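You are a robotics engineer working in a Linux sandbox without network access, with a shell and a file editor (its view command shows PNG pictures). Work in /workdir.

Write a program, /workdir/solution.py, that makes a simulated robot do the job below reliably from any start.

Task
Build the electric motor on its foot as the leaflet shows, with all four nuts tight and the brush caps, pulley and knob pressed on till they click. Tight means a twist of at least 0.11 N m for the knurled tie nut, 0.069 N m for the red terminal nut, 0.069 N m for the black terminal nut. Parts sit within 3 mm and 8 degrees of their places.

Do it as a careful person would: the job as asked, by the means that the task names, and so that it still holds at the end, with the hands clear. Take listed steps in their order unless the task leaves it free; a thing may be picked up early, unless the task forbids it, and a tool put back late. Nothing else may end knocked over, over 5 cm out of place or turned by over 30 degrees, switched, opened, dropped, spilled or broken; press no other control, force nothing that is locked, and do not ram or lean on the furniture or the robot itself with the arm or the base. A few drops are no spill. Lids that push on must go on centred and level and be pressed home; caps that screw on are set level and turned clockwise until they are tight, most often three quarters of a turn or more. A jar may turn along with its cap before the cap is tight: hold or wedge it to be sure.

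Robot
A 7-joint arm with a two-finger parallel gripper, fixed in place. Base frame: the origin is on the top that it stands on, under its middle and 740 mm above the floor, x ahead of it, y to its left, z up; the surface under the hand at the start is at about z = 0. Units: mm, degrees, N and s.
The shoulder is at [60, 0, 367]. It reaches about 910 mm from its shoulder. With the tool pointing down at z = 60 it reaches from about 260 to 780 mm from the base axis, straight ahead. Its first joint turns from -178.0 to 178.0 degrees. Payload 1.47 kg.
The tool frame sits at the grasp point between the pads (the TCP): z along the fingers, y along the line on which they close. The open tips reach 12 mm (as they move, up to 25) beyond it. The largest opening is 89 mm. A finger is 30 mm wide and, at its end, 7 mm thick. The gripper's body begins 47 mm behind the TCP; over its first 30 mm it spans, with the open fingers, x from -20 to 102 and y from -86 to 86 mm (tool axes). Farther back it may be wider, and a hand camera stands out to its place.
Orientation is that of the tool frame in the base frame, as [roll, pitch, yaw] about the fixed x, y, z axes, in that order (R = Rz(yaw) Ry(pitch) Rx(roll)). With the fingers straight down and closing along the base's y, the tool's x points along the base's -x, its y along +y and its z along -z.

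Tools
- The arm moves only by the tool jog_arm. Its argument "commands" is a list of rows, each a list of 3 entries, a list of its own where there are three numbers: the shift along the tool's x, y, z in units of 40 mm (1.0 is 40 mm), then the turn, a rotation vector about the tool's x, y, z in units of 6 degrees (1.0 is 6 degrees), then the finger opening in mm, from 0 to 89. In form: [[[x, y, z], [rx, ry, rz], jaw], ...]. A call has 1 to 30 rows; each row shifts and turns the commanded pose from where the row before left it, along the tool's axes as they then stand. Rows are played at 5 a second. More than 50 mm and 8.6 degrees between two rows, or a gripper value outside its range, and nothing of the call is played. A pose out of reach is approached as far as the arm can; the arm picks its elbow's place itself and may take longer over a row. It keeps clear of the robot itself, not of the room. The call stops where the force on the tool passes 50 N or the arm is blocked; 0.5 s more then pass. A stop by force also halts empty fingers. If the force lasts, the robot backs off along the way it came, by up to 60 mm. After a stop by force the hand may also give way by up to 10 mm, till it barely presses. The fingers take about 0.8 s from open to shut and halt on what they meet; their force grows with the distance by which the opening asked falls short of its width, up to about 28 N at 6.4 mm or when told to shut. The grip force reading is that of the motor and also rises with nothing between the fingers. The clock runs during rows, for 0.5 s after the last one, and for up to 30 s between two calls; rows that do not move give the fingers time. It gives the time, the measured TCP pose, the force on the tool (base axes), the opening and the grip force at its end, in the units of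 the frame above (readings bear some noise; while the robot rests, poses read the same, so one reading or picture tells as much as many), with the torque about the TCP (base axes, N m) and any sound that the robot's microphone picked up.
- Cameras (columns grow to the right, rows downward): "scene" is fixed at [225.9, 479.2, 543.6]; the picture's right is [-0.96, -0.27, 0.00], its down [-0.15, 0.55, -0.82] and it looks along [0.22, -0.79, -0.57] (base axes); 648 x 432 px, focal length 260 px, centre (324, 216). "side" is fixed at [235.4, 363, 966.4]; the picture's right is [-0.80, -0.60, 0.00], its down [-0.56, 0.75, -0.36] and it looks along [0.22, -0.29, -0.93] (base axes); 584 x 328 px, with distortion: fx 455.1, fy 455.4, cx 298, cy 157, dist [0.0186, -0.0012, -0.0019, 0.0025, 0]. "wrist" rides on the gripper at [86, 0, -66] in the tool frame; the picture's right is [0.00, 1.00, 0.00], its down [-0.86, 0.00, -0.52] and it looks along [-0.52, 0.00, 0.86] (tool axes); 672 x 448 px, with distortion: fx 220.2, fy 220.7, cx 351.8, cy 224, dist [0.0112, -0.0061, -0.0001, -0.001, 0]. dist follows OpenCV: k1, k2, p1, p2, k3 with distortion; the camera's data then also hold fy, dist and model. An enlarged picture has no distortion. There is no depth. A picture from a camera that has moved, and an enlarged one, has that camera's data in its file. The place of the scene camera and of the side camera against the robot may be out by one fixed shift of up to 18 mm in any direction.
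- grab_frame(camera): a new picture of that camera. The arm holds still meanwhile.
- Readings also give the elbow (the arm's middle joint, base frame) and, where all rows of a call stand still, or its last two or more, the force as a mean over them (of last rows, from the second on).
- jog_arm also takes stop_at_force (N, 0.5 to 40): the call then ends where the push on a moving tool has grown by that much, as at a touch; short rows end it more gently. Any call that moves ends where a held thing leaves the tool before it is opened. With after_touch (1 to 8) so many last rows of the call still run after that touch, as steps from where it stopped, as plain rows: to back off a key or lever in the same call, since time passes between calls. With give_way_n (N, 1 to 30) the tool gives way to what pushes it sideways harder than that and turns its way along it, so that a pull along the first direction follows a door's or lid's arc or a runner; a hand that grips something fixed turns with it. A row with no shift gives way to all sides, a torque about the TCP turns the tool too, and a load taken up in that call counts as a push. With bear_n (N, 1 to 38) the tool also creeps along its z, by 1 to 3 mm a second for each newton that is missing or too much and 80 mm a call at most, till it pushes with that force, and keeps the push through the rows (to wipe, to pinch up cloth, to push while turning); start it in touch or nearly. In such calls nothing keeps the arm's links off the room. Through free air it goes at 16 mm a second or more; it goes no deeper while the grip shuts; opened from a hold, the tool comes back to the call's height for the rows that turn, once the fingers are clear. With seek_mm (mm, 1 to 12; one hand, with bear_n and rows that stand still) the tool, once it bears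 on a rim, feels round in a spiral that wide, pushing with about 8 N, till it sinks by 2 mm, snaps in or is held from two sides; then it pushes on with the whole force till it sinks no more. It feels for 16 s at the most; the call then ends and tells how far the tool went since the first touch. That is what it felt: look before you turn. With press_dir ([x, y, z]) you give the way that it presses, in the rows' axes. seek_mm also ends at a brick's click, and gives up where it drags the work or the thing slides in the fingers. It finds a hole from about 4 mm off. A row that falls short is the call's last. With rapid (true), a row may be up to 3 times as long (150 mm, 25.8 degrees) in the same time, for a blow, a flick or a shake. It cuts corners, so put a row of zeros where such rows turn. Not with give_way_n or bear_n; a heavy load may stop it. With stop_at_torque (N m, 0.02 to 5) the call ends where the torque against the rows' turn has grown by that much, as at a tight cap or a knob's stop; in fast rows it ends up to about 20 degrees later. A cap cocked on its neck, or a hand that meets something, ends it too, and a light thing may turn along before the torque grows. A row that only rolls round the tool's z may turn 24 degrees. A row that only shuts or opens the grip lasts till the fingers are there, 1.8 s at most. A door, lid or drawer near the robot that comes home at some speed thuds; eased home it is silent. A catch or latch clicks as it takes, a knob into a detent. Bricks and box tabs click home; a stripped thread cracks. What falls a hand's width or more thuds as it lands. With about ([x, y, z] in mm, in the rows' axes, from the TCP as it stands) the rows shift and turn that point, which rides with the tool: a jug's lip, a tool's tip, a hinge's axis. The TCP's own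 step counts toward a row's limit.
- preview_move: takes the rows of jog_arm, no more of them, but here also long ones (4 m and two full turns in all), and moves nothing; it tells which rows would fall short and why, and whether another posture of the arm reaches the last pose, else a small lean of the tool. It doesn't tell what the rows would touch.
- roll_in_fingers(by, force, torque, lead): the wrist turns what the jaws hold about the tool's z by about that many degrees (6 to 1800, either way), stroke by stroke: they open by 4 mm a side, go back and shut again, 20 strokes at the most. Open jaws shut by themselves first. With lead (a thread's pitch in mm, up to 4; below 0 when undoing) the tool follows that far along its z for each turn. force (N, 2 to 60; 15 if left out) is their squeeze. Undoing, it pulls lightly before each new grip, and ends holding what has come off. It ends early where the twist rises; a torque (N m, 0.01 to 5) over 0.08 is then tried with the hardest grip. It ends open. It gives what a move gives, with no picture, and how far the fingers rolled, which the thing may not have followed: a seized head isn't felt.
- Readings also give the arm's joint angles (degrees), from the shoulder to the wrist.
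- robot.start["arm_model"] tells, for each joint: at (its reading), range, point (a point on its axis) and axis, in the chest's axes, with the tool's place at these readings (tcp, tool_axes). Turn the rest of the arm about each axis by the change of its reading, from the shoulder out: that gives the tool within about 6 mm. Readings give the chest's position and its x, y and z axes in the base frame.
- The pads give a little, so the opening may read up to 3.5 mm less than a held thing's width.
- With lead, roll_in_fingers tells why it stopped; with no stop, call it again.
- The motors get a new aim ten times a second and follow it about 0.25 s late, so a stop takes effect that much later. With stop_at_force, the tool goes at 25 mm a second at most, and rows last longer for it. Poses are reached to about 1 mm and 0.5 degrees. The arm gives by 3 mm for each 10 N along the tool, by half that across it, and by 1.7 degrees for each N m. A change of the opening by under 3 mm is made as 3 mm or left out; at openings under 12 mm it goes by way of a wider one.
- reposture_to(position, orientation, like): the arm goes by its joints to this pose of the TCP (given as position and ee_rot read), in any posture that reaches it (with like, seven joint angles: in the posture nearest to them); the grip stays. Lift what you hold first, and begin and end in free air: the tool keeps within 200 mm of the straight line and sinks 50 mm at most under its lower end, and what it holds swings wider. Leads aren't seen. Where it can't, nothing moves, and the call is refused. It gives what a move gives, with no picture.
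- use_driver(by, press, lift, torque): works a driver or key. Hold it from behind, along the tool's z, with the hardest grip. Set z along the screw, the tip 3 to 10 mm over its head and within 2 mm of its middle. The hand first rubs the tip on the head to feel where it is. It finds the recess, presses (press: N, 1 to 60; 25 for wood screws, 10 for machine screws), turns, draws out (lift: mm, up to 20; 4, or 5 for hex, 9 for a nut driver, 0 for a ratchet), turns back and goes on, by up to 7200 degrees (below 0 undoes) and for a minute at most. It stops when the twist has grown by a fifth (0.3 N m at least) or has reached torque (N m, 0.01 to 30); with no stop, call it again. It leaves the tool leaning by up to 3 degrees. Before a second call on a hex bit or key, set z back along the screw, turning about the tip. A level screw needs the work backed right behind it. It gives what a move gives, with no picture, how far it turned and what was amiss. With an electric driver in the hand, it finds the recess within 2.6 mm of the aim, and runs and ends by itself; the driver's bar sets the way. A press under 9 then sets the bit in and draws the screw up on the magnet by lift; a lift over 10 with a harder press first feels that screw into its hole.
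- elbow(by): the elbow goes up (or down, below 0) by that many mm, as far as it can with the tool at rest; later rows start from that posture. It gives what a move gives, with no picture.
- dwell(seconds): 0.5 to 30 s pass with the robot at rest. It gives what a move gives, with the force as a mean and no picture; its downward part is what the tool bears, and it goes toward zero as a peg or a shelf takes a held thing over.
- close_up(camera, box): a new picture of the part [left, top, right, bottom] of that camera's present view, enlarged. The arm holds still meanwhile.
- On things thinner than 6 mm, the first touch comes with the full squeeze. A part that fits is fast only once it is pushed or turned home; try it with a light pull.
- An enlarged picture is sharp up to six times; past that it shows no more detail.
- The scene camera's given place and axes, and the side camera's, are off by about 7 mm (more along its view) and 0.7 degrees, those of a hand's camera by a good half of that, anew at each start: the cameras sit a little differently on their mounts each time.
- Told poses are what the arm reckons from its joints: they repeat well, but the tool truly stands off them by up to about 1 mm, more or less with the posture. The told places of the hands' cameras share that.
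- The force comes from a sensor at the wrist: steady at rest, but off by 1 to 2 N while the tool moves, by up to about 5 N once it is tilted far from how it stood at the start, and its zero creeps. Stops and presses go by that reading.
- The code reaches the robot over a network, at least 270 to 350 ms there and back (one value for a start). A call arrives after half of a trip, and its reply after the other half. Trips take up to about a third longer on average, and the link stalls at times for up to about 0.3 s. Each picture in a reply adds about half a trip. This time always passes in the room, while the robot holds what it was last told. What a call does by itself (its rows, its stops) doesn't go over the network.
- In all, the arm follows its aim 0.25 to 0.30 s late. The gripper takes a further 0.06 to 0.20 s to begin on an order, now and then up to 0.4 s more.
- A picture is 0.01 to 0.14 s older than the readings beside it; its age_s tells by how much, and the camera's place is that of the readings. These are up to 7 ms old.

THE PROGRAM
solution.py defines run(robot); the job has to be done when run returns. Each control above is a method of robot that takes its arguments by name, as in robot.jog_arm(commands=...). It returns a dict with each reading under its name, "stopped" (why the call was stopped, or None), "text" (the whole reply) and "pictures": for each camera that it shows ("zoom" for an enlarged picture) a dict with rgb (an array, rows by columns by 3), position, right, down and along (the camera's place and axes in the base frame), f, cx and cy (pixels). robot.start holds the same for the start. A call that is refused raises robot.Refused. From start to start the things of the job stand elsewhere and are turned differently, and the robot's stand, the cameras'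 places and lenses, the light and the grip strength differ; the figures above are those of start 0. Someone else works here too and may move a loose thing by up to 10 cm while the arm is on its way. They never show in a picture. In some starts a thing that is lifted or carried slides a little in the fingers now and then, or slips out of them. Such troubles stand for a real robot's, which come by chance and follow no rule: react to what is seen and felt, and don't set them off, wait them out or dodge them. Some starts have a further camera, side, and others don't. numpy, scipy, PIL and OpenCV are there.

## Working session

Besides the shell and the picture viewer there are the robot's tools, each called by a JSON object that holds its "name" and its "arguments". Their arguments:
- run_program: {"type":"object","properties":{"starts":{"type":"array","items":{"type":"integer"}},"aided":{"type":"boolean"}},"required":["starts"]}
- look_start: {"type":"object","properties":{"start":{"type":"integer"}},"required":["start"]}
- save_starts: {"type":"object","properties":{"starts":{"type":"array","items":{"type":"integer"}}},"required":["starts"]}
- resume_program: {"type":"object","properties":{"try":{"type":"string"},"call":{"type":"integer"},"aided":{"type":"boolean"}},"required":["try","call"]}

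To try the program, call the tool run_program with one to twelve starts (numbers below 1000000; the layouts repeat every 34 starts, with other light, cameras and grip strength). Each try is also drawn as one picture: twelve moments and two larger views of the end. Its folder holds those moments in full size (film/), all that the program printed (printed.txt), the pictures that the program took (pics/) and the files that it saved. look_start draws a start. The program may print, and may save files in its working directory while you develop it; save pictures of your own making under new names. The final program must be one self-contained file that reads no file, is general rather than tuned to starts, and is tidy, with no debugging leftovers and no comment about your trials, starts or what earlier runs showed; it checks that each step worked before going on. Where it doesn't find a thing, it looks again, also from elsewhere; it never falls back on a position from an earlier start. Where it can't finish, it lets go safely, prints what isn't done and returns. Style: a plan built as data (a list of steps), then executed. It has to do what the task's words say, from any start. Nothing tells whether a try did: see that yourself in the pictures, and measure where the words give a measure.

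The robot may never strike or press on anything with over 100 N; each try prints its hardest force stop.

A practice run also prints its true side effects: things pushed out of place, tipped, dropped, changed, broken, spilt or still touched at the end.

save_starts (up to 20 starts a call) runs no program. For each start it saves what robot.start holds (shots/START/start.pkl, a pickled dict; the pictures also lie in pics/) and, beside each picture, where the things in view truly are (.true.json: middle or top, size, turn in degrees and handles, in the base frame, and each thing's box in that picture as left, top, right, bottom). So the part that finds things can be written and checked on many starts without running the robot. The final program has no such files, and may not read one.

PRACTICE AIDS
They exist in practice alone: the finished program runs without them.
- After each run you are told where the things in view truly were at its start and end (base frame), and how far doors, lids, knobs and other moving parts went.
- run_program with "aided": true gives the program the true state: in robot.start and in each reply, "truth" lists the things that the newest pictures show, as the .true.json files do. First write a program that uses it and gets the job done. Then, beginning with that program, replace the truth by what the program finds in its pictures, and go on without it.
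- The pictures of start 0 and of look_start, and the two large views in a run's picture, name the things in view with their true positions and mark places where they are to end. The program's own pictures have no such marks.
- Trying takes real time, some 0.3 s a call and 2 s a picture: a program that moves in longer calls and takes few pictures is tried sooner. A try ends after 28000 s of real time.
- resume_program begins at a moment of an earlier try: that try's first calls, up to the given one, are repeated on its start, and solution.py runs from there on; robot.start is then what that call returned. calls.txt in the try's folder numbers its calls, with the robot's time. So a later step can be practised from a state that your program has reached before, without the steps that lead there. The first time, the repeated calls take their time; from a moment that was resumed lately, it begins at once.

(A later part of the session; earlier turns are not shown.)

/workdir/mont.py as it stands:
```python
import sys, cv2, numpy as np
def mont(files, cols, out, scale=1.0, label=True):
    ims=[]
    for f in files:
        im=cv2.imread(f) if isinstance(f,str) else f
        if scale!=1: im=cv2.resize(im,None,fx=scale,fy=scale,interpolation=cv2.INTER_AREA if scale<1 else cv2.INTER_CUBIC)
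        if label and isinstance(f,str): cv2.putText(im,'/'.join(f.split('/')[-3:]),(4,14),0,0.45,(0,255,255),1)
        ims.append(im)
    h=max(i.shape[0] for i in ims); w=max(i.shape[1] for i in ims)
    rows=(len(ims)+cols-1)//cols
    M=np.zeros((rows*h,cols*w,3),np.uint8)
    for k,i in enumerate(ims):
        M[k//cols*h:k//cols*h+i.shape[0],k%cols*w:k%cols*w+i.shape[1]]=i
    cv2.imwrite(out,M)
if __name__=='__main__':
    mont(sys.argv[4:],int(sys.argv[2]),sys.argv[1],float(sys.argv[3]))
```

{"name": "run_program", "arguments": {"starts": [122,91,92,93,94,95,96,97]}}

```text
start 122: the program ran to its end; ended at 2479 s after 1032 calls; force stops 0; side effects: none; picture: runs/034_start122/film.png
truly, at the start (base frame, mm): steel spacer middle [3.0, 475.0, 6.0], turned 75.0 degrees; brass spacer middle [200.0, 167.0, 8.0], turned -76.0 degrees; steel spacer middle [314.0, 223.0, 6.0], turned -33.0 degrees; brass spacer middle [454.0, 171.0, 8.0], turned 57.0 degrees; field core middle [224.0, 307.0, 9.0], turned -160.0 degrees; field coil middle [60.0, 253.0, 22.0], turned -100.0 degrees; motor armature middle [340.0, 419.0, 18.0], turned -2.0 degrees; brush plate middle [544.0, 228.0, 15.0], turned 37.0 degrees; copper switch wheel middle [314.0, 423.0, 6.0], turned 86.0 degrees; knurled tie nut middle [429.0, 76.0, 5.0], turned 160.0 degrees; knurled tie nut middle [538.0, 50.0, 5.0], turned -166.0 degrees; brush cap middle [650.0, 377.0, 8.0], turned 35.0 degrees; brush cap middle [651.0, 435.0, 8.0], turned -26.0 degrees; teal motor pulley middle [323.0, 160.0, 7.0], turned -171.0 degrees; cream switch knob middle [245.0, 163.0, 7.0], turned 34.0 degrees; red terminal nut middle [416.0, 161.0, 6.0], turned -94.0 degrees
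truly, at the end (base frame, mm): steel spacer middle [443.0, 297.0, 20.0], turned 15.0 degrees; brass spacer middle [443.0, 297.0, 52.0], turned -56.0 degrees; steel spacer middle [358.0, 296.0, 20.0], turned -34.0 degrees; brass spacer middle [358.0, 297.0, 52.0], turned 77.0 degrees; field core middle [400.0, 310.0, 35.0], turned 0.0 degrees; field coil middle [400.0, 338.0, 36.0], turned -180.0 degrees; motor armature middle [400.0, 297.0, 59.0], turned -19.0 degrees; brush plate middle [400.0, 297.0, 65.0], turned 0.0 degrees; copper switch wheel middle [448.0, 245.0, 23.0], turned 116.0 degrees; knurled tie nut middle [358.0, 297.0, 68.0], turned 154.0 degrees; knurled tie nut middle [442.0, 297.0, 68.0], turned -149.0 degrees; brush cap middle [400.0, 310.0, 74.0], turned 71.0 degrees; brush cap middle [400.0, 284.0, 75.0], turned 24.0 degrees; teal motor pulley middle [400.0, 297.0, 99.0], turned -161.0 degrees; cream switch knob middle [448.0, 245.0, 36.0], turned 14.0 degrees; red terminal nut middle [342.0, 245.0, 25.0], turned -32.0 degrees
The brush cap: it is not where it was.
The motor is built.

start 91: the program ran to its end; ended at 2264 s after 921 calls; force stops 0; side effects: none; picture: runs/034_start91/film.png
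truly, at the start (base frame, mm): steel spacer middle [520.0, 157.0, 6.0], turned -7.0 degrees; brass spacer middle [172.0, 110.0, 8.0], turned -147.0 degrees; steel spacer middle [294.0, 210.0, 6.0], turned -84.0 degrees; brass spacer middle [476.0, 352.0, 8.0], turned 28.0 degrees; field core middle [203.0, 244.0, 9.0], turned 133.0 degrees; field coil middle [296.0, 46.0, 22.0], turned 174.0 degrees; motor armature middle [65.0, 384.0, 43.0], turned 83.0 degrees; brush plate middle [559.0, 293.0, 15.0], turned -10.0 degrees; copper switch wheel middle [644.0, 19.0, 6.0], turned 76.0 degrees; knurled tie nut middle [657.0, 322.0, 5.0], turned 132.0 degrees; knurled tie nut middle [415.0, 142.0, 5.0], turned -84.0 degrees; brush cap middle [648.0, 416.0, 8.0], turned -93.0 degrees; brush cap middle [531.0, 369.0, 8.0], turned -15.0 degrees; teal motor pulley middle [671.0, 170.0, 7.0], turned -144.0 degrees; cream switch knob middle [365.0, 151.0, 7.0], turned -54.0 degrees; red terminal nut middle [556.0, 155.0, 6.0], turned -33.0 degrees
truly, at the end (base frame, mm): steel spacer middle [443.0, 247.0, 20.0], turned 3.0 degrees; brass spacer middle [442.0, 247.0, 52.0], turned -127.0 degrees; steel spacer middle [358.0, 247.0, 20.0], turned -44.0 degrees; brass spacer middle [358.0, 247.0, 52.0], turned 28.0 degrees; field core middle [400.0, 260.0, 35.0], turned 0.0 degrees; field coil middle [400.0, 288.0, 36.0], turned 180.0 degrees; motor armature middle [400.0, 247.0, 59.0], turned 29.0 degrees; brush plate middle [400.0, 247.0, 65.0], turned -180.0 degrees; copper switch wheel middle [448.0, 195.0, 23.0], turned 2.0 degrees; knurled tie nut middle [442.0, 247.0, 68.0], turned 117.0 degrees; knurled tie nut middle [358.0, 247.0, 68.0], turned -129.0 degrees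; brush cap middle [400.0, 234.0, 74.0], turned -44.0 degrees; brush cap middle [400.0, 260.0, 74.0], turned 35.0 degrees; teal motor pulley middle [400.0, 247.0, 99.0], turned -123.0 degrees; cream switch knob middle [448.0, 195.0, 36.0], turned 56.0 degrees; red terminal nut middle [342.0, 195.0, 25.0], turned 32.0 degrees
The switch wheel: the arm was held up on its way.
The motor is built.

start 92: the program ran to its end; ended at 2187 s after 876 calls; force stops 0; side effects: none; picture: runs/034_start92/film.png
truly, at the start (base frame, mm): steel spacer middle [229.0, 88.0, 6.0], turned 26.0 degrees; brass spacer middle [215.0, 468.0, 8.0], turned 0.0 degrees; steel spacer middle [318.0, 406.0, 6.0], turned 167.0 degrees; brass spacer middle [411.0, 468.0, 8.0], turned -73.0 degrees; field core middle [233.0, 335.0, 9.0], turned -1.0 degrees; field coil middle [259.0, 197.0, 22.0], turned -118.0 degrees; motor armature middle [378.0, 196.0, 43.0], turned 14.0 degrees; brush plate middle [678.0, 257.0, 15.0], turned 13.0 degrees; copper switch wheel middle [574.0, 119.0, 6.0], turned -22.0 degrees; knurled tie nut middle [434.0, 213.0, 5.0], turned -120.0 degrees; knurled tie nut middle [630.0, 415.0, 5.0], turned -156.0 degrees; brush cap middle [478.0, 462.0, 8.0], turned -97.0 degrees; brush cap middle [469.0, 409.0, 8.0], turned 95.0 degrees; teal motor pulley middle [337.0, 257.0, 7.0], turned -12.0 degrees; cream switch knob middle [118.0, 397.0, 7.0], turned 151.0 degrees; red terminal nut middle [509.0, 376.0, 6.0], turned 46.0 degrees
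truly, at the end (base frame, mm): steel spacer middle [493.0, 297.0, 20.0], turned 25.0 degrees; brass spacer middle [493.0, 297.0, 52.0], turned -79.0 degrees; steel spacer middle [409.0, 297.0, 20.0], turned -153.0 degrees; brass spacer middle [408.0, 297.0, 52.0], turned 17.0 degrees; field core middle [450.0, 310.0, 35.0], turned 0.0 degrees; field coil middle [451.0, 338.0, 36.0], turned 0.0 degrees; motor armature middle [450.0, 297.0, 59.0], turned 25.0 degrees; brush plate middle [450.0, 297.0, 65.0], turned 0.0 degrees; copper switch wheel middle [498.0, 245.0, 23.0], turned -62.0 degrees; knurled tie nut middle [408.0, 297.0, 68.0], turned -1.0 degrees; knurled tie nut middle [492.0, 297.0, 68.0], turned 177.0 degrees; brush cap middle [451.0, 284.0, 75.0], turned 33.0 degrees; brush cap middle [450.0, 310.0, 74.0], turned 135.0 degrees; teal motor pulley middle [450.0, 297.0, 99.0], turned 44.0 degrees; cream switch knob middle [498.0, 245.0, 36.0], turned 166.0 degrees; red terminal nut middle [392.0, 245.0, 25.0], turned 31.0 degrees
The motor is built.

start 93: the program ran to its end; ended at 2190 s after 871 calls; force stops 0; side effects: none; picture: runs/034_start93/film.png
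truly, at the start (base frame, mm): steel spacer middle [525.0, 251.0, 6.0], turned 6.0 degrees; brass spacer middle [837.0, 172.0, 8.0], turned 124.0 degrees; steel spacer middle [376.0, 244.0, 6.0], turned 17.0 degrees; brass spacer middle [487.0, 399.0, 8.0], turned -84.0 degrees; field core middle [615.0, 99.0, 9.0], turned 125.0 degrees; field coil middle [586.0, 413.0, 22.0], turned -80.0 degrees; motor armature middle [449.0, 240.0, 43.0], turned 78.0 degrees; brush plate middle [518.0, 11.0, 15.0], turned -145.0 degrees; copper switch wheel middle [353.0, -98.0, 6.0], turned -124.0 degrees; knurled tie nut middle [494.0, 302.0, 5.0], turned 110.0 degrees; knurled tie nut middle [447.0, 355.0, 5.0], turned 159.0 degrees; brush cap middle [316.0, 246.0, 8.0], turned -125.0 degrees; brush cap middle [283.0, 215.0, 8.0], turned 111.0 degrees; teal motor pulley middle [389.0, 198.0, 7.0], turned 54.0 degrees; cream switch knob middle [660.0, 278.0, 7.0], turned -17.0 degrees; red terminal nut middle [329.0, 106.0, 6.0], turned 124.0 degrees
truly, at the end (base frame, mm): steel spacer middle [523.0, 173.0, 20.0], turned -14.0 degrees; brass spacer middle [463.0, 114.0, 52.0], turned 123.0 degrees; steel spacer middle [463.0, 114.0, 20.0], turned 17.0 degrees; brass spacer middle [523.0, 173.0, 52.0], turned -104.0 degrees; field core middle [502.0, 134.0, 35.0], turned -135.0 degrees; field coil middle [522.0, 114.0, 36.0], turned -135.0 degrees; motor armature middle [493.0, 143.0, 59.0], turned 58.0 degrees; brush plate middle [492.0, 143.0, 65.0], turned 45.0 degrees; copper switch wheel middle [423.0, 146.0, 23.0], turned -94.0 degrees; knurled tie nut middle [523.0, 173.0, 68.0], turned 91.0 degrees; knurled tie nut middle [463.0, 114.0, 68.0], turned 110.0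 degrees; brush cap middle [502.0, 134.0, 75.0], turned 156.0 degrees; brush cap middle [483.0, 153.0, 75.0], turned 20.0 degrees; teal motor pulley middle [493.0, 143.0, 99.0], turned 114.0 degrees; cream switch knob middle [422.0, 146.0, 36.0], turned -27.0 degrees; red terminal nut middle [497.0, 221.0, 25.0], turned 50.0 degrees
The motor is built.

start 94: the program ran to its end; ended at 2360 s after 939 calls; force stops 0; side effects: none; picture: runs/034_start94/film.png
truly, at the start (base frame, mm): steel spacer middle [591.0, 181.0, 6.0], turned 0.0 degrees; brass spacer middle [679.0, 225.0, 8.0], turned -85.0 degrees; steel spacer middle [490.0, -66.0, 6.0], turned -164.0 degrees; brass spacer middle [533.0, 224.0, 8.0], turned -123.0 degrees; field core middle [392.0, 176.0, 9.0], turned 8.0 degrees; field coil middle [579.0, 281.0, 22.0], turned 49.0 degrees; motor armature middle [844.0, 227.0, 43.0], turned 66.0 degrees; brush plate middle [307.0, -44.0, 15.0], turned -147.0 degrees; copper switch wheel middle [403.0, -228.0, 6.0], turned -57.0 degrees; knurled tie nut middle [336.0, 54.0, 5.0], turned 2.0 degrees; knurled tie nut middle [389.0, -105.0, 5.0], turned -68.0 degrees; brush cap middle [353.0, -180.0, 8.0], turned -59.0 degrees; brush cap middle [457.0, 252.0, 8.0], turned -71.0 degrees; teal motor pulley middle [456.0, -40.0, 7.0], turned 28.0 degrees; cream switch knob middle [658.0, 443.0, 7.0], turned 149.0 degrees; red terminal nut middle [225.0, 8.0, 6.0], turned 101.0 degrees
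truly, at the end (base frame, mm): steel spacer middle [464.0, 43.0, 20.0], turned -10.0 degrees; brass spacer middle [463.0, 43.0, 52.0], turned -94.0 degrees; steel spacer middle [523.0, 103.0, 20.0], turned -144.0 degrees; brass spacer middle [522.0, 103.0, 52.0], turned -142.0 degrees; field core middle [502.0, 64.0, 35.0], turned -135.0 degrees; field coil middle [522.0, 44.0, 36.0], turned 45.0 degrees; motor armature middle [493.0, 73.0, 59.0], turned 67.0 degrees; brush plate middle [493.0, 72.0, 65.0], turned -135.0 degrees; copper switch wheel middle [423.0, 75.0, 23.0], turned -7.0 degrees; knurled tie nut middle [523.0, 102.0, 68.0], turned -9.0 degrees; knurled tie nut middle [463.0, 43.0, 68.0], turned -59.0 degrees; brush cap middle [483.0, 81.0, 75.0], turned -80.0 degrees; brush cap middle [502.0, 63.0, 74.0], turned -150.0 degrees; teal motor pulley middle [493.0, 73.0, 99.0], turned -11.0 degrees; cream switch knob middle [422.0, 76.0, 36.0], turned 129.0 degrees; red terminal nut middle [497.0, 151.0, 25.0], turned -174.0 degrees
The field coil: it is not where it was.
The motor is built.

start 95: the program ran to its end; ended at 2357 s after 947 calls; force stops 0; side effects: none; picture: runs/034_start95/film.png
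truly, at the start (base frame, mm): steel spacer middle [287.0, -575.0, 6.0], turned -17.0 degrees; brass spacer middle [142.0, -236.0, 8.0], turned -98.0 degrees; steel spacer middle [421.0, -423.0, 6.0], turned -107.0 degrees; brass spacer middle [191.0, -425.0, 8.0], turned 158.0 degrees; field core middle [319.0, -250.0, 9.0], turned 74.0 degrees; field coil middle [77.0, -310.0, 22.0], turned 136.0 degrees; motor armature middle [203.0, -170.0, 43.0], turned 40.0 degrees; brush plate middle [373.0, -655.0, 15.0], turned -111.0 degrees; carbon brush middle [412.0, -209.0, 16.0], turned -95.0 degrees; carbon brush middle [409.0, -247.0, 16.0], turned -95.0 degrees; copper switch wheel middle [205.0, -698.0, 6.0], turned 156.0 degrees; knurled tie nut middle [259.0, -768.0, 5.0], turned 97.0 degrees; knurled tie nut middle [137.0, -428.0, 5.0], turned -173.0 degrees; brush cap middle [71.0, -493.0, 8.0], turned -15.0 degrees; brush cap middle [454.0, -714.0, 8.0], turned -154.0 degrees; teal motor pulley middle [392.0, -512.0, 7.0], turned 24.0 degrees
truly, at the end (base frame, mm): steel spacer middle [298.0, -408.0, 20.0], turned 13.0 degrees; brass spacer middle [297.0, -492.0, 52.0], turned -88.0 degrees; steel spacer middle [297.0, -492.0, 20.0], turned -115.0 degrees; brass spacer middle [297.0, -408.0, 52.0], turned 117.0 degrees; field core middle [310.0, -449.0, 35.0], turned -90.0 degrees; field coil middle [338.0, -450.0, 36.0], turned -90.0 degrees; motor armature middle [297.0, -450.0, 59.0], turned 30.0 degrees; brush plate middle [297.0, -450.0, 65.0], turned -90.0 degrees; copper switch wheel middle [245.0, -498.0, 23.0], turned -134.0 degrees; knurled tie nut middle [297.0, -492.0, 68.0], turned 118.0 degrees; knurled tie nut middle [297.0, -408.0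, 68.0], turned -165.0 degrees; brush cap middle [310.0, -450.0, 74.0], turned 66.0 degrees; brush cap middle [284.0, -450.0, 74.0], turned -94.0 degrees; teal motor pulley middle [297.0, -450.0, 99.0], turned -15.0 degrees; cream switch knob middle [245.0, -498.0, 36.0], turned -155.0 degrees; red terminal nut middle [245.0, -392.0, 25.0], turned -91.0 degrees
The armature: the arm was held up on its way.
The motor is built.

start 96: the program ran to its end; ended at 2230 s after 955 calls; force stops 0; side effects: none; picture: runs/034_start96/film.png
truly, at the start (base frame, mm): steel spacer middle [429.0, 523.0, 6.0], turned -115.0 degrees; brass spacer middle [176.0, 274.0, 8.0], turned -16.0 degrees; steel spacer middle [258.0, 98.0, 6.0], turned -55.0 degrees; brass spacer middle [416.0, 702.0, 8.0], turned -97.0 degrees; field core middle [93.0, 606.0, 9.0], turned -23.0 degrees; field coil middle [142.0, 432.0, 22.0], turned -174.0 degrees; motor armature middle [233.0, 495.0, 43.0], turned -44.0 degrees; brush plate middle [338.0, 135.0, 15.0], turned -98.0 degrees; carbon brush middle [328.0, 514.0, 16.0], turned -60.0 degrees; carbon brush middle [347.0, 481.0, 16.0], turned -60.0 degrees; copper switch wheel middle [195.0, 121.0, 6.0], turned 178.0 degrees; knurled tie nut middle [214.0, 167.0, 5.0], turned -116.0 degrees; knurled tie nut middle [374.0, 31.0, 5.0], turned -161.0 degrees; brush cap middle [404.0, 353.0, 8.0], turned 64.0 degrees; brush cap middle [400.0, 238.0, 8.0], turned 166.0 degrees; teal motor pulley middle [408.0, 305.0, 7.0], turned -93.0 degrees
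truly, at the end (base frame, mm): steel spacer middle [297.0, 258.0, 20.0], turned -115.0 degrees; brass spacer middle [297.0, 342.0, 52.0], turned -36.0 degrees; steel spacer middle [297.0, 342.0, 20.0], turned -25.0 degrees; brass spacer middle [297.0, 258.0, 52.0], turned -107.0 degrees; field core middle [310.0, 300.0, 35.0], turned -90.0 degrees; field coil middle [338.0, 300.0, 36.0], turned 90.0 degrees; motor armature middle [297.0, 300.0, 59.0], turned -64.0 degrees; brush plate middle [297.0, 300.0, 65.0], turned 90.0 degrees; carbon brush middle [284.0, 300.0, 68.0], turned -103.0 degrees; carbon brush middle [310.0, 300.0, 68.0], turned -54.0 degrees; copper switch wheel middle [195.0, 121.0, 6.0], turned 178.0 degrees; knurled tie nut middle [297.0, 342.0, 68.0], turned -122.0 degrees; knurled tie nut middle [297.0, 258.0, 68.0], turned -134.0 degrees; brush cap middle [310.0, 300.0, 75.0], turned -7.0 degrees; brush cap middle [284.0, 300.0, 74.0], turned 146.0 degrees; teal motor pulley middle [297.0, 300.0, 99.0], turned -84.0 degrees
The red nut: there is no room to take it.
The red nut: there is no room to take it.
The red nut: there is no room to take it.
The red nut: there is no room to take it.
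The red nut: there is no room to take it.
The red nut: there is no room to take it.
The red nut: there is no room to take it.
The red nut: there is no room to take it.
Stopped, as the red nut could not be fitted. Not done: red nut, switch wheel, switch knob.

start 97: the program ran to its end; ended at 1835 s after 863 calls; force stops 0; side effects: none; picture: runs/034_start97/film.png
truly, at the start (base frame, mm): steel spacer middle [642.0, -219.0, 6.0], turned -20.0 degrees; brass spacer middle [337.0, -154.0, 8.0], turned -16.0 degrees; steel spacer middle [611.0, -28.0, 6.0], turned -36.0 degrees; brass spacer middle [300.0, -192.0, 8.0], turned 144.0 degrees; field core middle [477.0, -67.0, 9.0], turned -48.0 degrees; field coil middle [633.0, -156.0, 22.0], turned 6.0 degrees; motor armature middle [758.0, -439.0, 43.0], turned -108.0 degrees; brush plate middle [217.0, -261.0, 15.0], turned 179.0 degrees; carbon brush middle [648.0, -342.0, 16.0], turned -158.0 degrees; carbon brush middle [613.0, -357.0, 16.0], turned -158.0 degrees; copper switch wheel middle [345.0, -308.0, 6.0], turned -83.0 degrees; knurled tie nut middle [179.0, -378.0, 5.0], turned 148.0 degrees; knurled tie nut middle [435.0, -354.0, 5.0], turned -135.0 degrees; brush cap middle [243.0, -205.0, 8.0], turned -95.0 degrees; brush cap middle [132.0, -163.0, 8.0], turned 83.0 degrees; teal motor pulley middle [549.0, -212.0, 7.0], turned 86.0 degrees
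truly, at the end (base frame, mm): steel spacer middle [492.0, -247.0, 20.0], turned -31.0 degrees; brass spacer middle [492.0, -247.0, 52.0], turned 4.0 degrees; steel spacer middle [408.0, -247.0, 20.0], turned -76.0 degrees; brass spacer middle [408.0, -247.0, 52.0], turned 67.0 degrees; field core middle [450.0, -260.0, 35.0], turned -180.0 degrees; field coil middle [450.0, -288.0, 36.0], turned 0.0 degrees; motor armature middle [450.0, -247.0, 59.0], turned -109.0 degrees; brush plate middle [450.0, -247.0, 65.0], turned 180.0 degrees; carbon brush middle [615.0, -328.0, 3.0], turned -91.0 degrees; carbon brush middle [450.0, -260.0, 68.0], turned -126.0 degrees; copper switch wheel middle [345.0, -308.0, 6.0], turned -83.0 degrees; knurled tie nut middle [408.0, -247.0, 68.0], turned -168.0 degrees; knurled tie nut middle [492.0, -247.0, 68.0], turned -117.0 degrees; brush cap middle [243.0, -205.0, 8.0], turned -95.0 degrees; brush cap middle [132.0, -163.0, 8.0], turned 83.0 degrees; teal motor pulley middle [549.0, -212.0, 7.0], turned 86.0 degrees
The brass spacer: it is not where it was.
The brush plate: the arm was held up on its way.
The brush plate: the arm was held up on its way.
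The brush plate: it slipped out of the fingers.
The brush plate: it slipped out of the fingers.
The carbon brush: the arm was held up on its way.
The carbon brush: there is no room to take it.
The carbon brush: there is no room to take it.
The carbon brush: there is no room to take it.
The carbon brush: there is no room to take it.
The carbon brush: there is no room to take it.
The carbon brush: there is no room to take it.
The carbon brush: there is no room to take it.
Stopped, as the carbon brush could not be fitted. Not done: carbon brush, brush cap, brush cap, pulley, black nut, red nut, switch wheel, switch knob.
```

```bash
cd /workdir && grep -E "TROUBLE|EXAMINE|SLIDE|grip none|PARK|stock" runs/034_start96/trace.txt | cut -c1-250 | head -30; echo; grep -E "TROUBLE|EXAMINE|SLIDE|grip none|PARK|stock" runs/034_start97/trace.txt | cut -c1-250| head -50; cat dev/g2.py dev/lib.py dev/r1.py
```

```text
#86 t124 stock missing [] low []
#208 t405   EXAMINE brass spacer True o023 views 3 clarity 0.79 at [41.6  -0.42 43.93] lean 0.0 was [42. -0. 44.] 0.0 paint 0.54
#741 t1802   grip none red nut [ 90. -32.   0.]
#741 t1802 TROUBLE there is no room to take it in set_part carry_out g [ -9. -59.  76.] 25.7 None
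#759 t1832 stock missing [] low [('red nut', [90.0, -32.0, 0.0], 0)]
#771 t1856   EXAMINE red nut True o077 views 3 clarity 0.78 at [ 89.22 -32.18   0.  ] lean 0.0 was [ 89.73 -31.67   0.  ] 0.0 paint 0.45
#771 t1856   grip none red nut [ 89. -32.   0.]
#771 t1856 TROUBLE there is no room to take it in set_part carry_out g [ 90. -32.  67.] 40.3 None
#789 t1890 stock missing [] low [('red nut', [89.0, -32.0, 0.0], 0)]
#801 t1915   EXAMINE red nut True o080 views 3 clarity 0.74 at [ 89.1  -31.88   0.  ] lean 0.0 was [ 89.22 -32.18   0.  ] 0.0 paint 0.4
#801 t1915   grip none red nut [ 89. -32.   0.]
#801 t1915 TROUBLE there is no room to take it in set_part carry_out g [ 90. -32.  68.] 40.1 None
#819 t1952 stock missing [] low [('red nut', [89.0, -32.0, 0.0], 0)]
#831 t1977   EXAMINE red nut True o083 views 3 clarity 0.78 at [ 89.26 -32.11   0.  ] lean 0.0 was [ 89.1  -31.88   0.  ] 0.0 paint 0.44
#831 t1977   grip none red nut [ 89. -32.   0.]
#831 t1977 TROUBLE there is no room to take it in set_part carry_out g [ 89. -32.  67.] 40.1 None
#849 t2012 stock missing [] low [('red nut', [89.0, -32.0, 0.0], 0)]
#861 t2037   EXAMINE red nut True o086 views 3 clarity 0.77 at [ 89.36 -31.99   0.  ] lean 0.0 was [ 89.26 -32.11   0.  ] 0.0 paint 0.5
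#861 t2037   grip none red nut [ 89. -32.   0.]
#861 t2037 TROUBLE there is no room to take it in set_part carry_out g [ 89. -32.  67.] 40.1 None
#879 t2071 stock missing [] low [('red nut', [89.0, -32.0, 0.0], 0)]
#891 t2095   EXAMINE red nut True o089 views 3 clarity 0.78 at [ 89.36 -32.02   0.  ] lean 0.0 was [ 89.36 -31.99   0.  ] 0.0 paint 0.47
#891 t2095   grip none red nut [ 89. -32.   0.]
#891 t2095 TROUBLE there is no room to take it in set_part carry_out g [ 89. -32.  68.] 40.1 None
#909 t2132 stock missing [] low [('red nut', [89.0, -32.0, 0.0], 0)]
#921 t2156   EXAMINE red nut True o092 views 3 clarity 0.79 at [ 89.36 -31.98   0.  ] lean 0.0 was [ 89.36 -32.02   0.  ] 0.0 paint 0.42
#921 t2156   grip none red nut [ 89. -32.   0.]
#921 t2156 TROUBLE there is no room to take it in set_part carry_out g [ 89. -32.  67.] 39.6 None
#939 t2190 stock missing [] low [('red nut', [89.0, -32.0, 0.0], 0)]
#951 t2214   EXAMINE red nut True o095 views 3 clarity 0.79 at [ 89.4 -32.    0. ] lean 0.0 was [ 89.36 -31.98   0.  ] 0.0 paint 0.42

#94 t124 stock missing [] low []
#186 t337 TROUBLE it is not where it was in pick set_part carry_out [151. -55.  63.] 28.0 None
#204 t366 stock missing [] low []
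#216 t388   EXAMINE brass spacer True o020 views 3 clarity 0.77 at [ 120.55 -126.75    0.  ] lean 0.0 was [ 120.42 -126.64    0.  ] 0.0 paint 0.76
#250 t449   gauge carry field coil o027 rise -6.5 clarity 0.61 SLIDE
#270 t489   gauge carry armature o031 rise -2.0 clarity 0.68 SLIDE
#287 t522 TROUBLE the arm was held up on its way in go travel carry [232.  13. 135.] 39.6 stopped in row 5: the held thing left the tool; the commanded pose is now the measured one
#305 t546 stock missing [] low []
#317 t570   EXAMINE brush plate True o038 views 3 clarity 0.71 at [233.47  29.71   8.87] lean 0.0 was [233.92  30.03   9.  ] 0.0 paint 0.74
#330 t596 TROUBLE the arm was held up on its way in go travel carry [233.  30.  51.] 39.6 stopped in row 1: the held thing left the tool; the commanded pose is now the measured one
#348 t624 stock missing [] low []
#360 t647   EXAMINE brush plate True o043 views 3 clarity 0.7 at [232.    28.9    8.91] lean 0.0 was [232.27  29.3    9.  ] 0.0 paint 0.72
#380 t687 TROUBLE it slipped out of the fingers in mind_hold thread insert [  0.   0. 121.] 39.6 stopped in row 9: the held thing left the tool; the commanded pose is now the measured one
#394 t708   EXAMINE brush plate True o049 views 3 clarity 0.71 at [-0.61  0.48 56.18] lean 0.9 was [ 0.37  0.43 60.  ] 0.2 paint 0.74
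#416 t763 TROUBLE it slipped out of the fingers in mind_hold thread insert [-0.  2. 86.] 42.0 stopped in row 7: the force on the tool changed by as much as was asked; the commanded pose now lies on the row's line, as far along as the tool got
#431 t787   EXAMINE brush plate True o055 views 3 clarity 0.7 at [-0.48  0.38 59.87] lean 0.0 was [-0.25  2.51 60.  ] 0.24 paint 0.69
#649 t1457 TROUBLE the arm was held up on its way in swing travel carry [-122.   52.  177.] 0.0 the held thing left the tool; the commanded pose is now the measured one
#667 t1481 stock missing [] low [('carbon brush', [-177.0, 81.0, 3.0], 90)]
#679 t1505   EXAMINE carbon brush True o074 views 3 clarity 0.6 at [-177.03   80.92    3.  ] lean 90.0 was [-176.85   81.1     2.91] 90.0 paint 0.55
#679 t1505   grip none carbon brush [-177.   81.    3.]
#679 t1505 TROUBLE there is no room to take it in set_part carry_out g [-165.   81.   61.] 39.6 None
#697 t1536 stock missing [] low [('carbon brush', [-177.0, 81.0, 3.0], 90)]
#709 t1558   EXAMINE carbon brush True o077 views 3 clarity 0.56 at [-177.11   80.67    3.  ] lean 90.0 was [-177.03   80.92    3.  ] 90.0 paint 0.66
#709 t1558   grip none carbon brush [-177.   81.    3.]
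#709 t1558 TROUBLE there is no room to take it in set_part carry_out g [-164.   81.   61.] 39.6 None
#727 t1589 stock missing [] low [('carbon brush', [-177.0, 81.0, 3.0], 90)]
#739 t1612   EXAMINE carbon brush True o080 views 3 clarity 0.61 at [-177.03   80.88    3.  ] lean 90.0 was [-177.11   80.67    3.  ] 90.0 paint 0.56
#739 t1612   grip none carbon brush [-177.   81.    3.]
#739 t1612 TROUBLE there is no room to take it in set_part carry_out g [-165.   80.   61.] 39.6 None
#757 t1643 stock missing [] low [('carbon brush', [-177.0, 81.0, 3.0], 90)]
#769 t1665   EXAMINE carbon brush True o083 views 3 clarity 0.66 at [-176.92   81.73    3.  ] lean 90.0 was [-177.03   80.88    3.  ] 90.0 paint 0.64
#769 t1665   grip none carbon brush [-177.   82.    3.]
#769 t1665 TROUBLE there is no room to take it in set_part carry_out g [-165.   81.   61.] 39.6 None
#787 t1696 stock missing [] low [('carbon brush', [-177.0, 82.0, 3.0], 90)]
#799 t1719   EXAMINE carbon brush True o086 views 3 clarity 0.61 at [-177.07   80.94    3.  ] lean 90.0 was [-176.92   81.73    3.  ] 90.0 paint 0.63
#799 t1719   grip none carbon brush [-177.   81.    3.]
#799 t1719 TROUBLE there is no room to take it in set_part carry_out g [-164.   81.   61.] 40.0 None
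#817 t1748 stock missing [] low [('carbon brush', [-177.0, 81.0, 3.0], 90)]
#829 t1771   EXAMINE carbon brush True o089 views 3 clarity 0.6 at [-177.16   80.72    3.  ] lean 90.0 was [-177.07   80.94    3.  ] 90.0 paint 0.61
#829 t1771   grip none carbon brush [-177.   81.    3.]
#829 t1771 TROUBLE there is no room to take it in set_part carry_out g [-165.   81.   61.] 40.0 None
#847 t1800 stock missing [] low [('carbon brush', [-177.0, 81.0, 3.0], 90)]
#859 t1823   EXAMINE carbon brush True o092 views 3 clarity 0.6 at [-177.2    80.79    3.  ] lean 90.0 was [-177.16   80.72    3.  ] 90.0 paint 0.59
#859 t1823   grip none carbon brush [-177.   81.    3.]
#859 t1823 TROUBLE there is no room to take it in set_part carry_out g [-165.   81.   61.] 40.0 None
#861 t1831 TROUBLE the carbon brush could not be fitted in carry_out g run [-165.   80.  180.] 40.0 None
exec(open('/workdir/dev/lib.py').read())
run,i=sys.argv[1],int(sys.argv[2]); f=load_state(f'runs/{run}/state_{i}.pkl')['f']; b=f.bench; L=f.linkage; step=PLAN[i]
th=min([t for t in b.loose if t.kind==step.part],key=lambda t:np.linalg.norm(t.pose.p-b.foot.p)); room=b.room(th); body=hand_around(th.kind,OPEN_TO_TAKE)
print(th.pose.p,np.linalg.norm(th.pose.p[:2]),L.longest,L.hand_length,L.wrist_offset)
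for d,h in plain_holds(room,th):
    t=th.pose*h; sl=min(L.slack(t)+L.slack(t.raised(25))); m=room.around(t(body))
    if sl>-30 and m>-45 and abs(L.twist_of(t))<160: print(d,'tw',round(L.twist_of(t)),'slack',round(sl),round(min(L.slack(t))),'m',round(float(m),1),'post',L.posture(t) is not None,'way',round(float(room.along(way_up(L,room,t,t.p[2]+120,body),body)),1))
import glob, pickle, sys, os
sys.path.insert(0,'/workdir')
for _f in sorted(glob.glob('/workdir/src/[0-8]*.py')): exec(compile(open(_f).read(),_f,'exec'))
from mont import mont
def overlay(view, items, up=1, color=(0,255,0), crop=None):
    im=cv2.resize(view.rgb,None,fx=up,fy=up,interpolation=cv2.INTER_CUBIC)[:,:,::-1].copy()
    for it in items:
        pose,solids=it[:2]
        pts,n=view.edges(solids,pose,1.0 if up*view.scale(pose.p)>4 else 2.0)
        for u in (view.project(pose(pts))+.5)*up-.5: cv2.circle(im,tuple(np.round(u*8).astype(int)),5,it[2] if len(it)>2 else color,-1,cv2.LINE_AA,3)
    if crop is not None:
        u=((view.project(crop[0])+.5)*up).astype(int); h=crop[1]; im=cv2.copyMakeBorder(im,h,h,h,h,0)[max(0,u[1]):max(0,u[1])+2*h,max(0,u[0]):max(0,u[0])+2*h]
    return im
def ortho(view,pose,half,res,step=5):
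    gx=np.arange(-half[0],half[0]+1e-6,res); gy=np.arange(half[1],-half[1]-1e-6,-res); X,Y=np.meshgrid(gx,gy)
    im=view.sample(view.project(pose(np.stack([X,Y,0*X],-1))))[:,:,::-1].copy()
    if step:
      for x in np.arange(-(half[0]//step)*step,half[0],step):
        u=int(round((x+half[0])/res)); im[::4,u]=(0,255,255) if x else (0,0,255); cv2.putText(im,'%d'%x,(u+1,10),0,.35,(255,255,0),1)
      for y in np.arange(-(half[1]//step)*step,half[1],step):
        v=min(int(round((half[1]-y)/res)),im.shape[0]-1); im[v,::4]=(0,255,255) if y else (0,0,255); cv2.putText(im,'%d'%y,(1,v-1),0,.35,(255,255,0),1)
    return im
def shape_fit(views, make, x0, reaches=(1.5,1,.6,.4,.3), sig=None, step=.6):
    """make(x)->(pose,solids). numeric fit of any parameters by distance to re-sampled edges"""
    x=np.array(x0,float); x0=x.copy()
    for reach in reaches:
        pose,solids=make(x); obs=[]
        for v in views:
            pts,n=v.edges(solids,pose,step)
            if not len(pts): continue
            px=v.project(pose(pts)); sc=v.scale(pose.p); off,st=v.find_edges(px,n,max(1.5,reach*sc)); 
            J=[]
            for i in range(len(x)):
                y=x.copy(); y[i]+=.002; p2,s2=make(y); eye=p2.inside(v.eye)
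                q=np.vstack([e[0] for s in s2 for e in s.edges(eye,step)])
                from scipy.spatial import cKDTree
                d,k=cKDTree(q).query(pts); j=((v.project(p2(q[k]))-px)*n).sum(1)/.002; j[d>.02]=0; J.append(j)
            obs.append((np.stack(J,1)/sc,off/sc,st))
        J=np.vstack([o[0] for o in obs]); r=np.hstack([o[1] for o in obs]); st=np.hstack([o[2] for o in obs]); m=np.zeros(len(x)); t=np.clip(st/.1,0,1)**2
        for _ in range(10):
            w=t/(1+((r-J@m)/(reach/3))**2)**1.5; m=np.linalg.solve(J.T@(J*w[:,None])+.05*np.eye(len(x)),J.T@(w*r))
        x+=m
    return x, np.median(np.abs(r-J@m))
np.set_printoptions(precision=2,suppress=True,linewidth=160)
import json
def load_pic(path):
    d=json.load(open(path[:-4]+'.json')); d=d.get('camera',d) if isinstance(d.get('camera'),dict) else d
    d['rgb']=cv2.imread(path)[:,:,::-1].copy(); return d
def load_run(run):
    L=pickle.load(open(f'/workdir/runs/{run}/log.pkl','rb')); files=sorted(glob.glob(f'/workdir/runs/{run}/pics/*.png')); pics=[load_pic(f) for f in files]
    mount=Pose(*L['mount']); foot=Pose(*L['foot'])
    for e in L['log']:
        k=[i for i,p in enumerate(pics) if np.allclose(p['position'],e['pos'],atol=.2) and np.allclose([p['cx']-.5,p['cy']-.5],e['c'],atol=.3)]
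        e['file']=files[k[0]]; e['tool']=Pose(*e['tool']); e['view']=View(pics[k[0]],mount,[(e['tool'],hand_solids(e['gap']))])
    return L['log'],foot,mount
def truth_of(n):
    th={}
    for f in glob.glob(f'/workdir/shots/{n%34}/pics/*.true.json'):
        for t in json.load(open(f))['things']: th[(t['name'],tuple(t['centre']))]=t
    return list(th.values())
class FakeRobot:
    def __init__(s,n): s.start=pickle.load(open(f'/workdir/shots/{n}/start.pkl','rb'))
def load_state(path):
    class U(pickle.Unpickler):
        def persistent_load(s,p): return None if p=='robot' else globals()[p[4:]]
        def find_class(s,m,n):
            return globals()[n] if n in ('Fit','Step','Grip') else super().find_class(m,n)
    return U(open(path,'rb')).load()
Thing.grip=None
def wrist_view(f,path,gap):
    v=View(load_pic(path),f.bench.eye.mount); tool=v.told*f.bench.eye.seat.inverse(); v.screens=[(tool,hand_solids(gap))]; return v,tool
def stock_views(run,n):
    d=load_state(f'/workdir/runs/{run}/stock_{n}.pkl'); P=[]
    for f in sorted(glob.glob(f'/workdir/runs/{run}/pics/*zoom.png'),key=lambda f:int(f.split('/')[-1].split('_')[0])):
        j=json.load(open(f[:-4]+'.json')); P.append((f,j.get('camera',j) if isinstance(j.get('camera'),dict) else j))
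    V=[]
    for p,c,s in d['views']:
        f=min(P,key=lambda e:np.abs(np.subtract(e[1]['position'],p)).sum()+np.abs(np.subtract([e[1]['cx']-.5,e[1]['cy']-.5],c)).sum())[0]
        V.append(View(load_pic(f),d['mount'],s)); V[-1].file=f
    return d,V
exec(open('/workdir/dev/lib.py').read())
ims=[]
for a in sys.argv[1:]:
    run,i=a.split(':'); f=load_state(f'runs/{run}/state_{i}.pkl')['f']; b=f.bench
    R=b.room().levels[-1]
    im=cv2.applyColorMap(np.uint8(np.sqrt(np.minimum(R,300)/300)*255),cv2.COLORMAP_INFERNO).transpose(1,0,2)[::-1].copy()
    for t in b.loose:
        u=b.foot.inside(t.middle); cv2.putText(im,t.kind[:9],(int(u[0]+640)+8,int(520-u[1])),0,.45,(255,255,255),1)
    u=b.foot.inside([0,0,0]); cv2.circle(im,(int(u[0]+640),int(520-u[1])),60,(0,255,0),1); cv2.putText(im,a,(150,130),0,.8,(0,255,0),2)
    ims.append(im[100:-140,100:-140])
while len(ims)%2: ims.append(0*ims[0])
cv2.imwrite('v/r.png',cv2.resize(np.vstack([np.hstack(ims[i:i+2]) for i in range(0,len(ims),2)]),None,fx=.7,fy=.7,interpolation=cv2.INTER_AREA))
```

View /workdir/runs/034_start96/film.png

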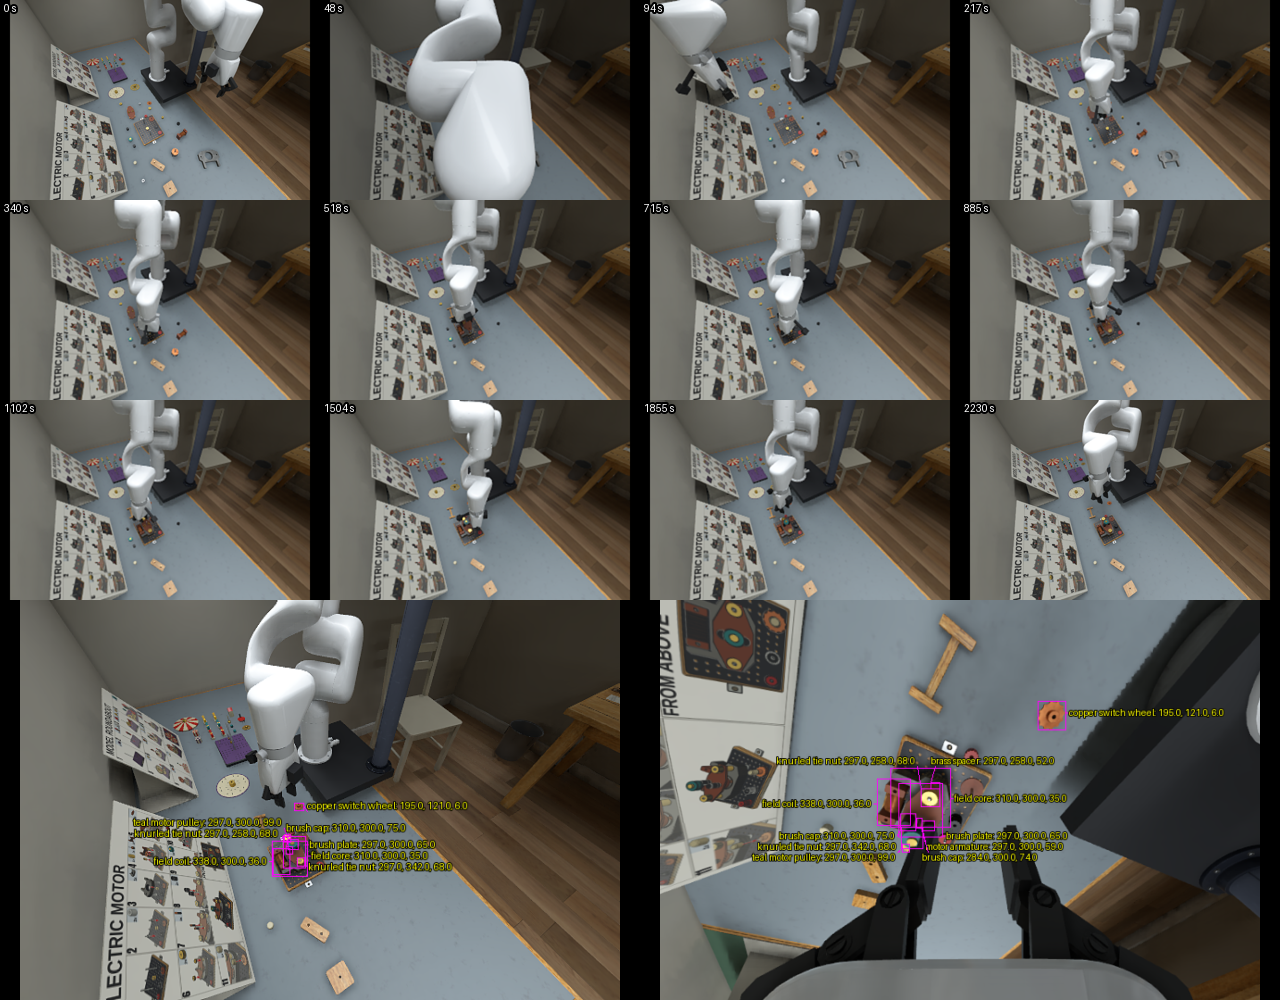

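```bash
cd /workdir && ls runs/034_start96/o | sed -n '74,80p'; ls runs/034_start97/o | sed -n '70,76p'; python3 mont.py v/a.png 3 0.6 runs/034_start96/o/07[5-7]* runs/034_start97/o/07[2-4]*
```

```text
074_black_nut_check.jpg
075_red_nut_examine.jpg
076_red_nut_examine.jpg
077_red_nut_examine.jpg
078_red_nut_examine.jpg
079_red_nut_examine.jpg
080_red_nut_examine.jpg
070_carbon_brush_pick.jpg
071_carbon_brush_pick.jpg
072_carbon_brush_examine.jpg
073_carbon_brush_examine.jpg
074_carbon_brush_examine.jpg
075_carbon_brush_examine.jpg
076_carbon_brush_examine.jpg
```

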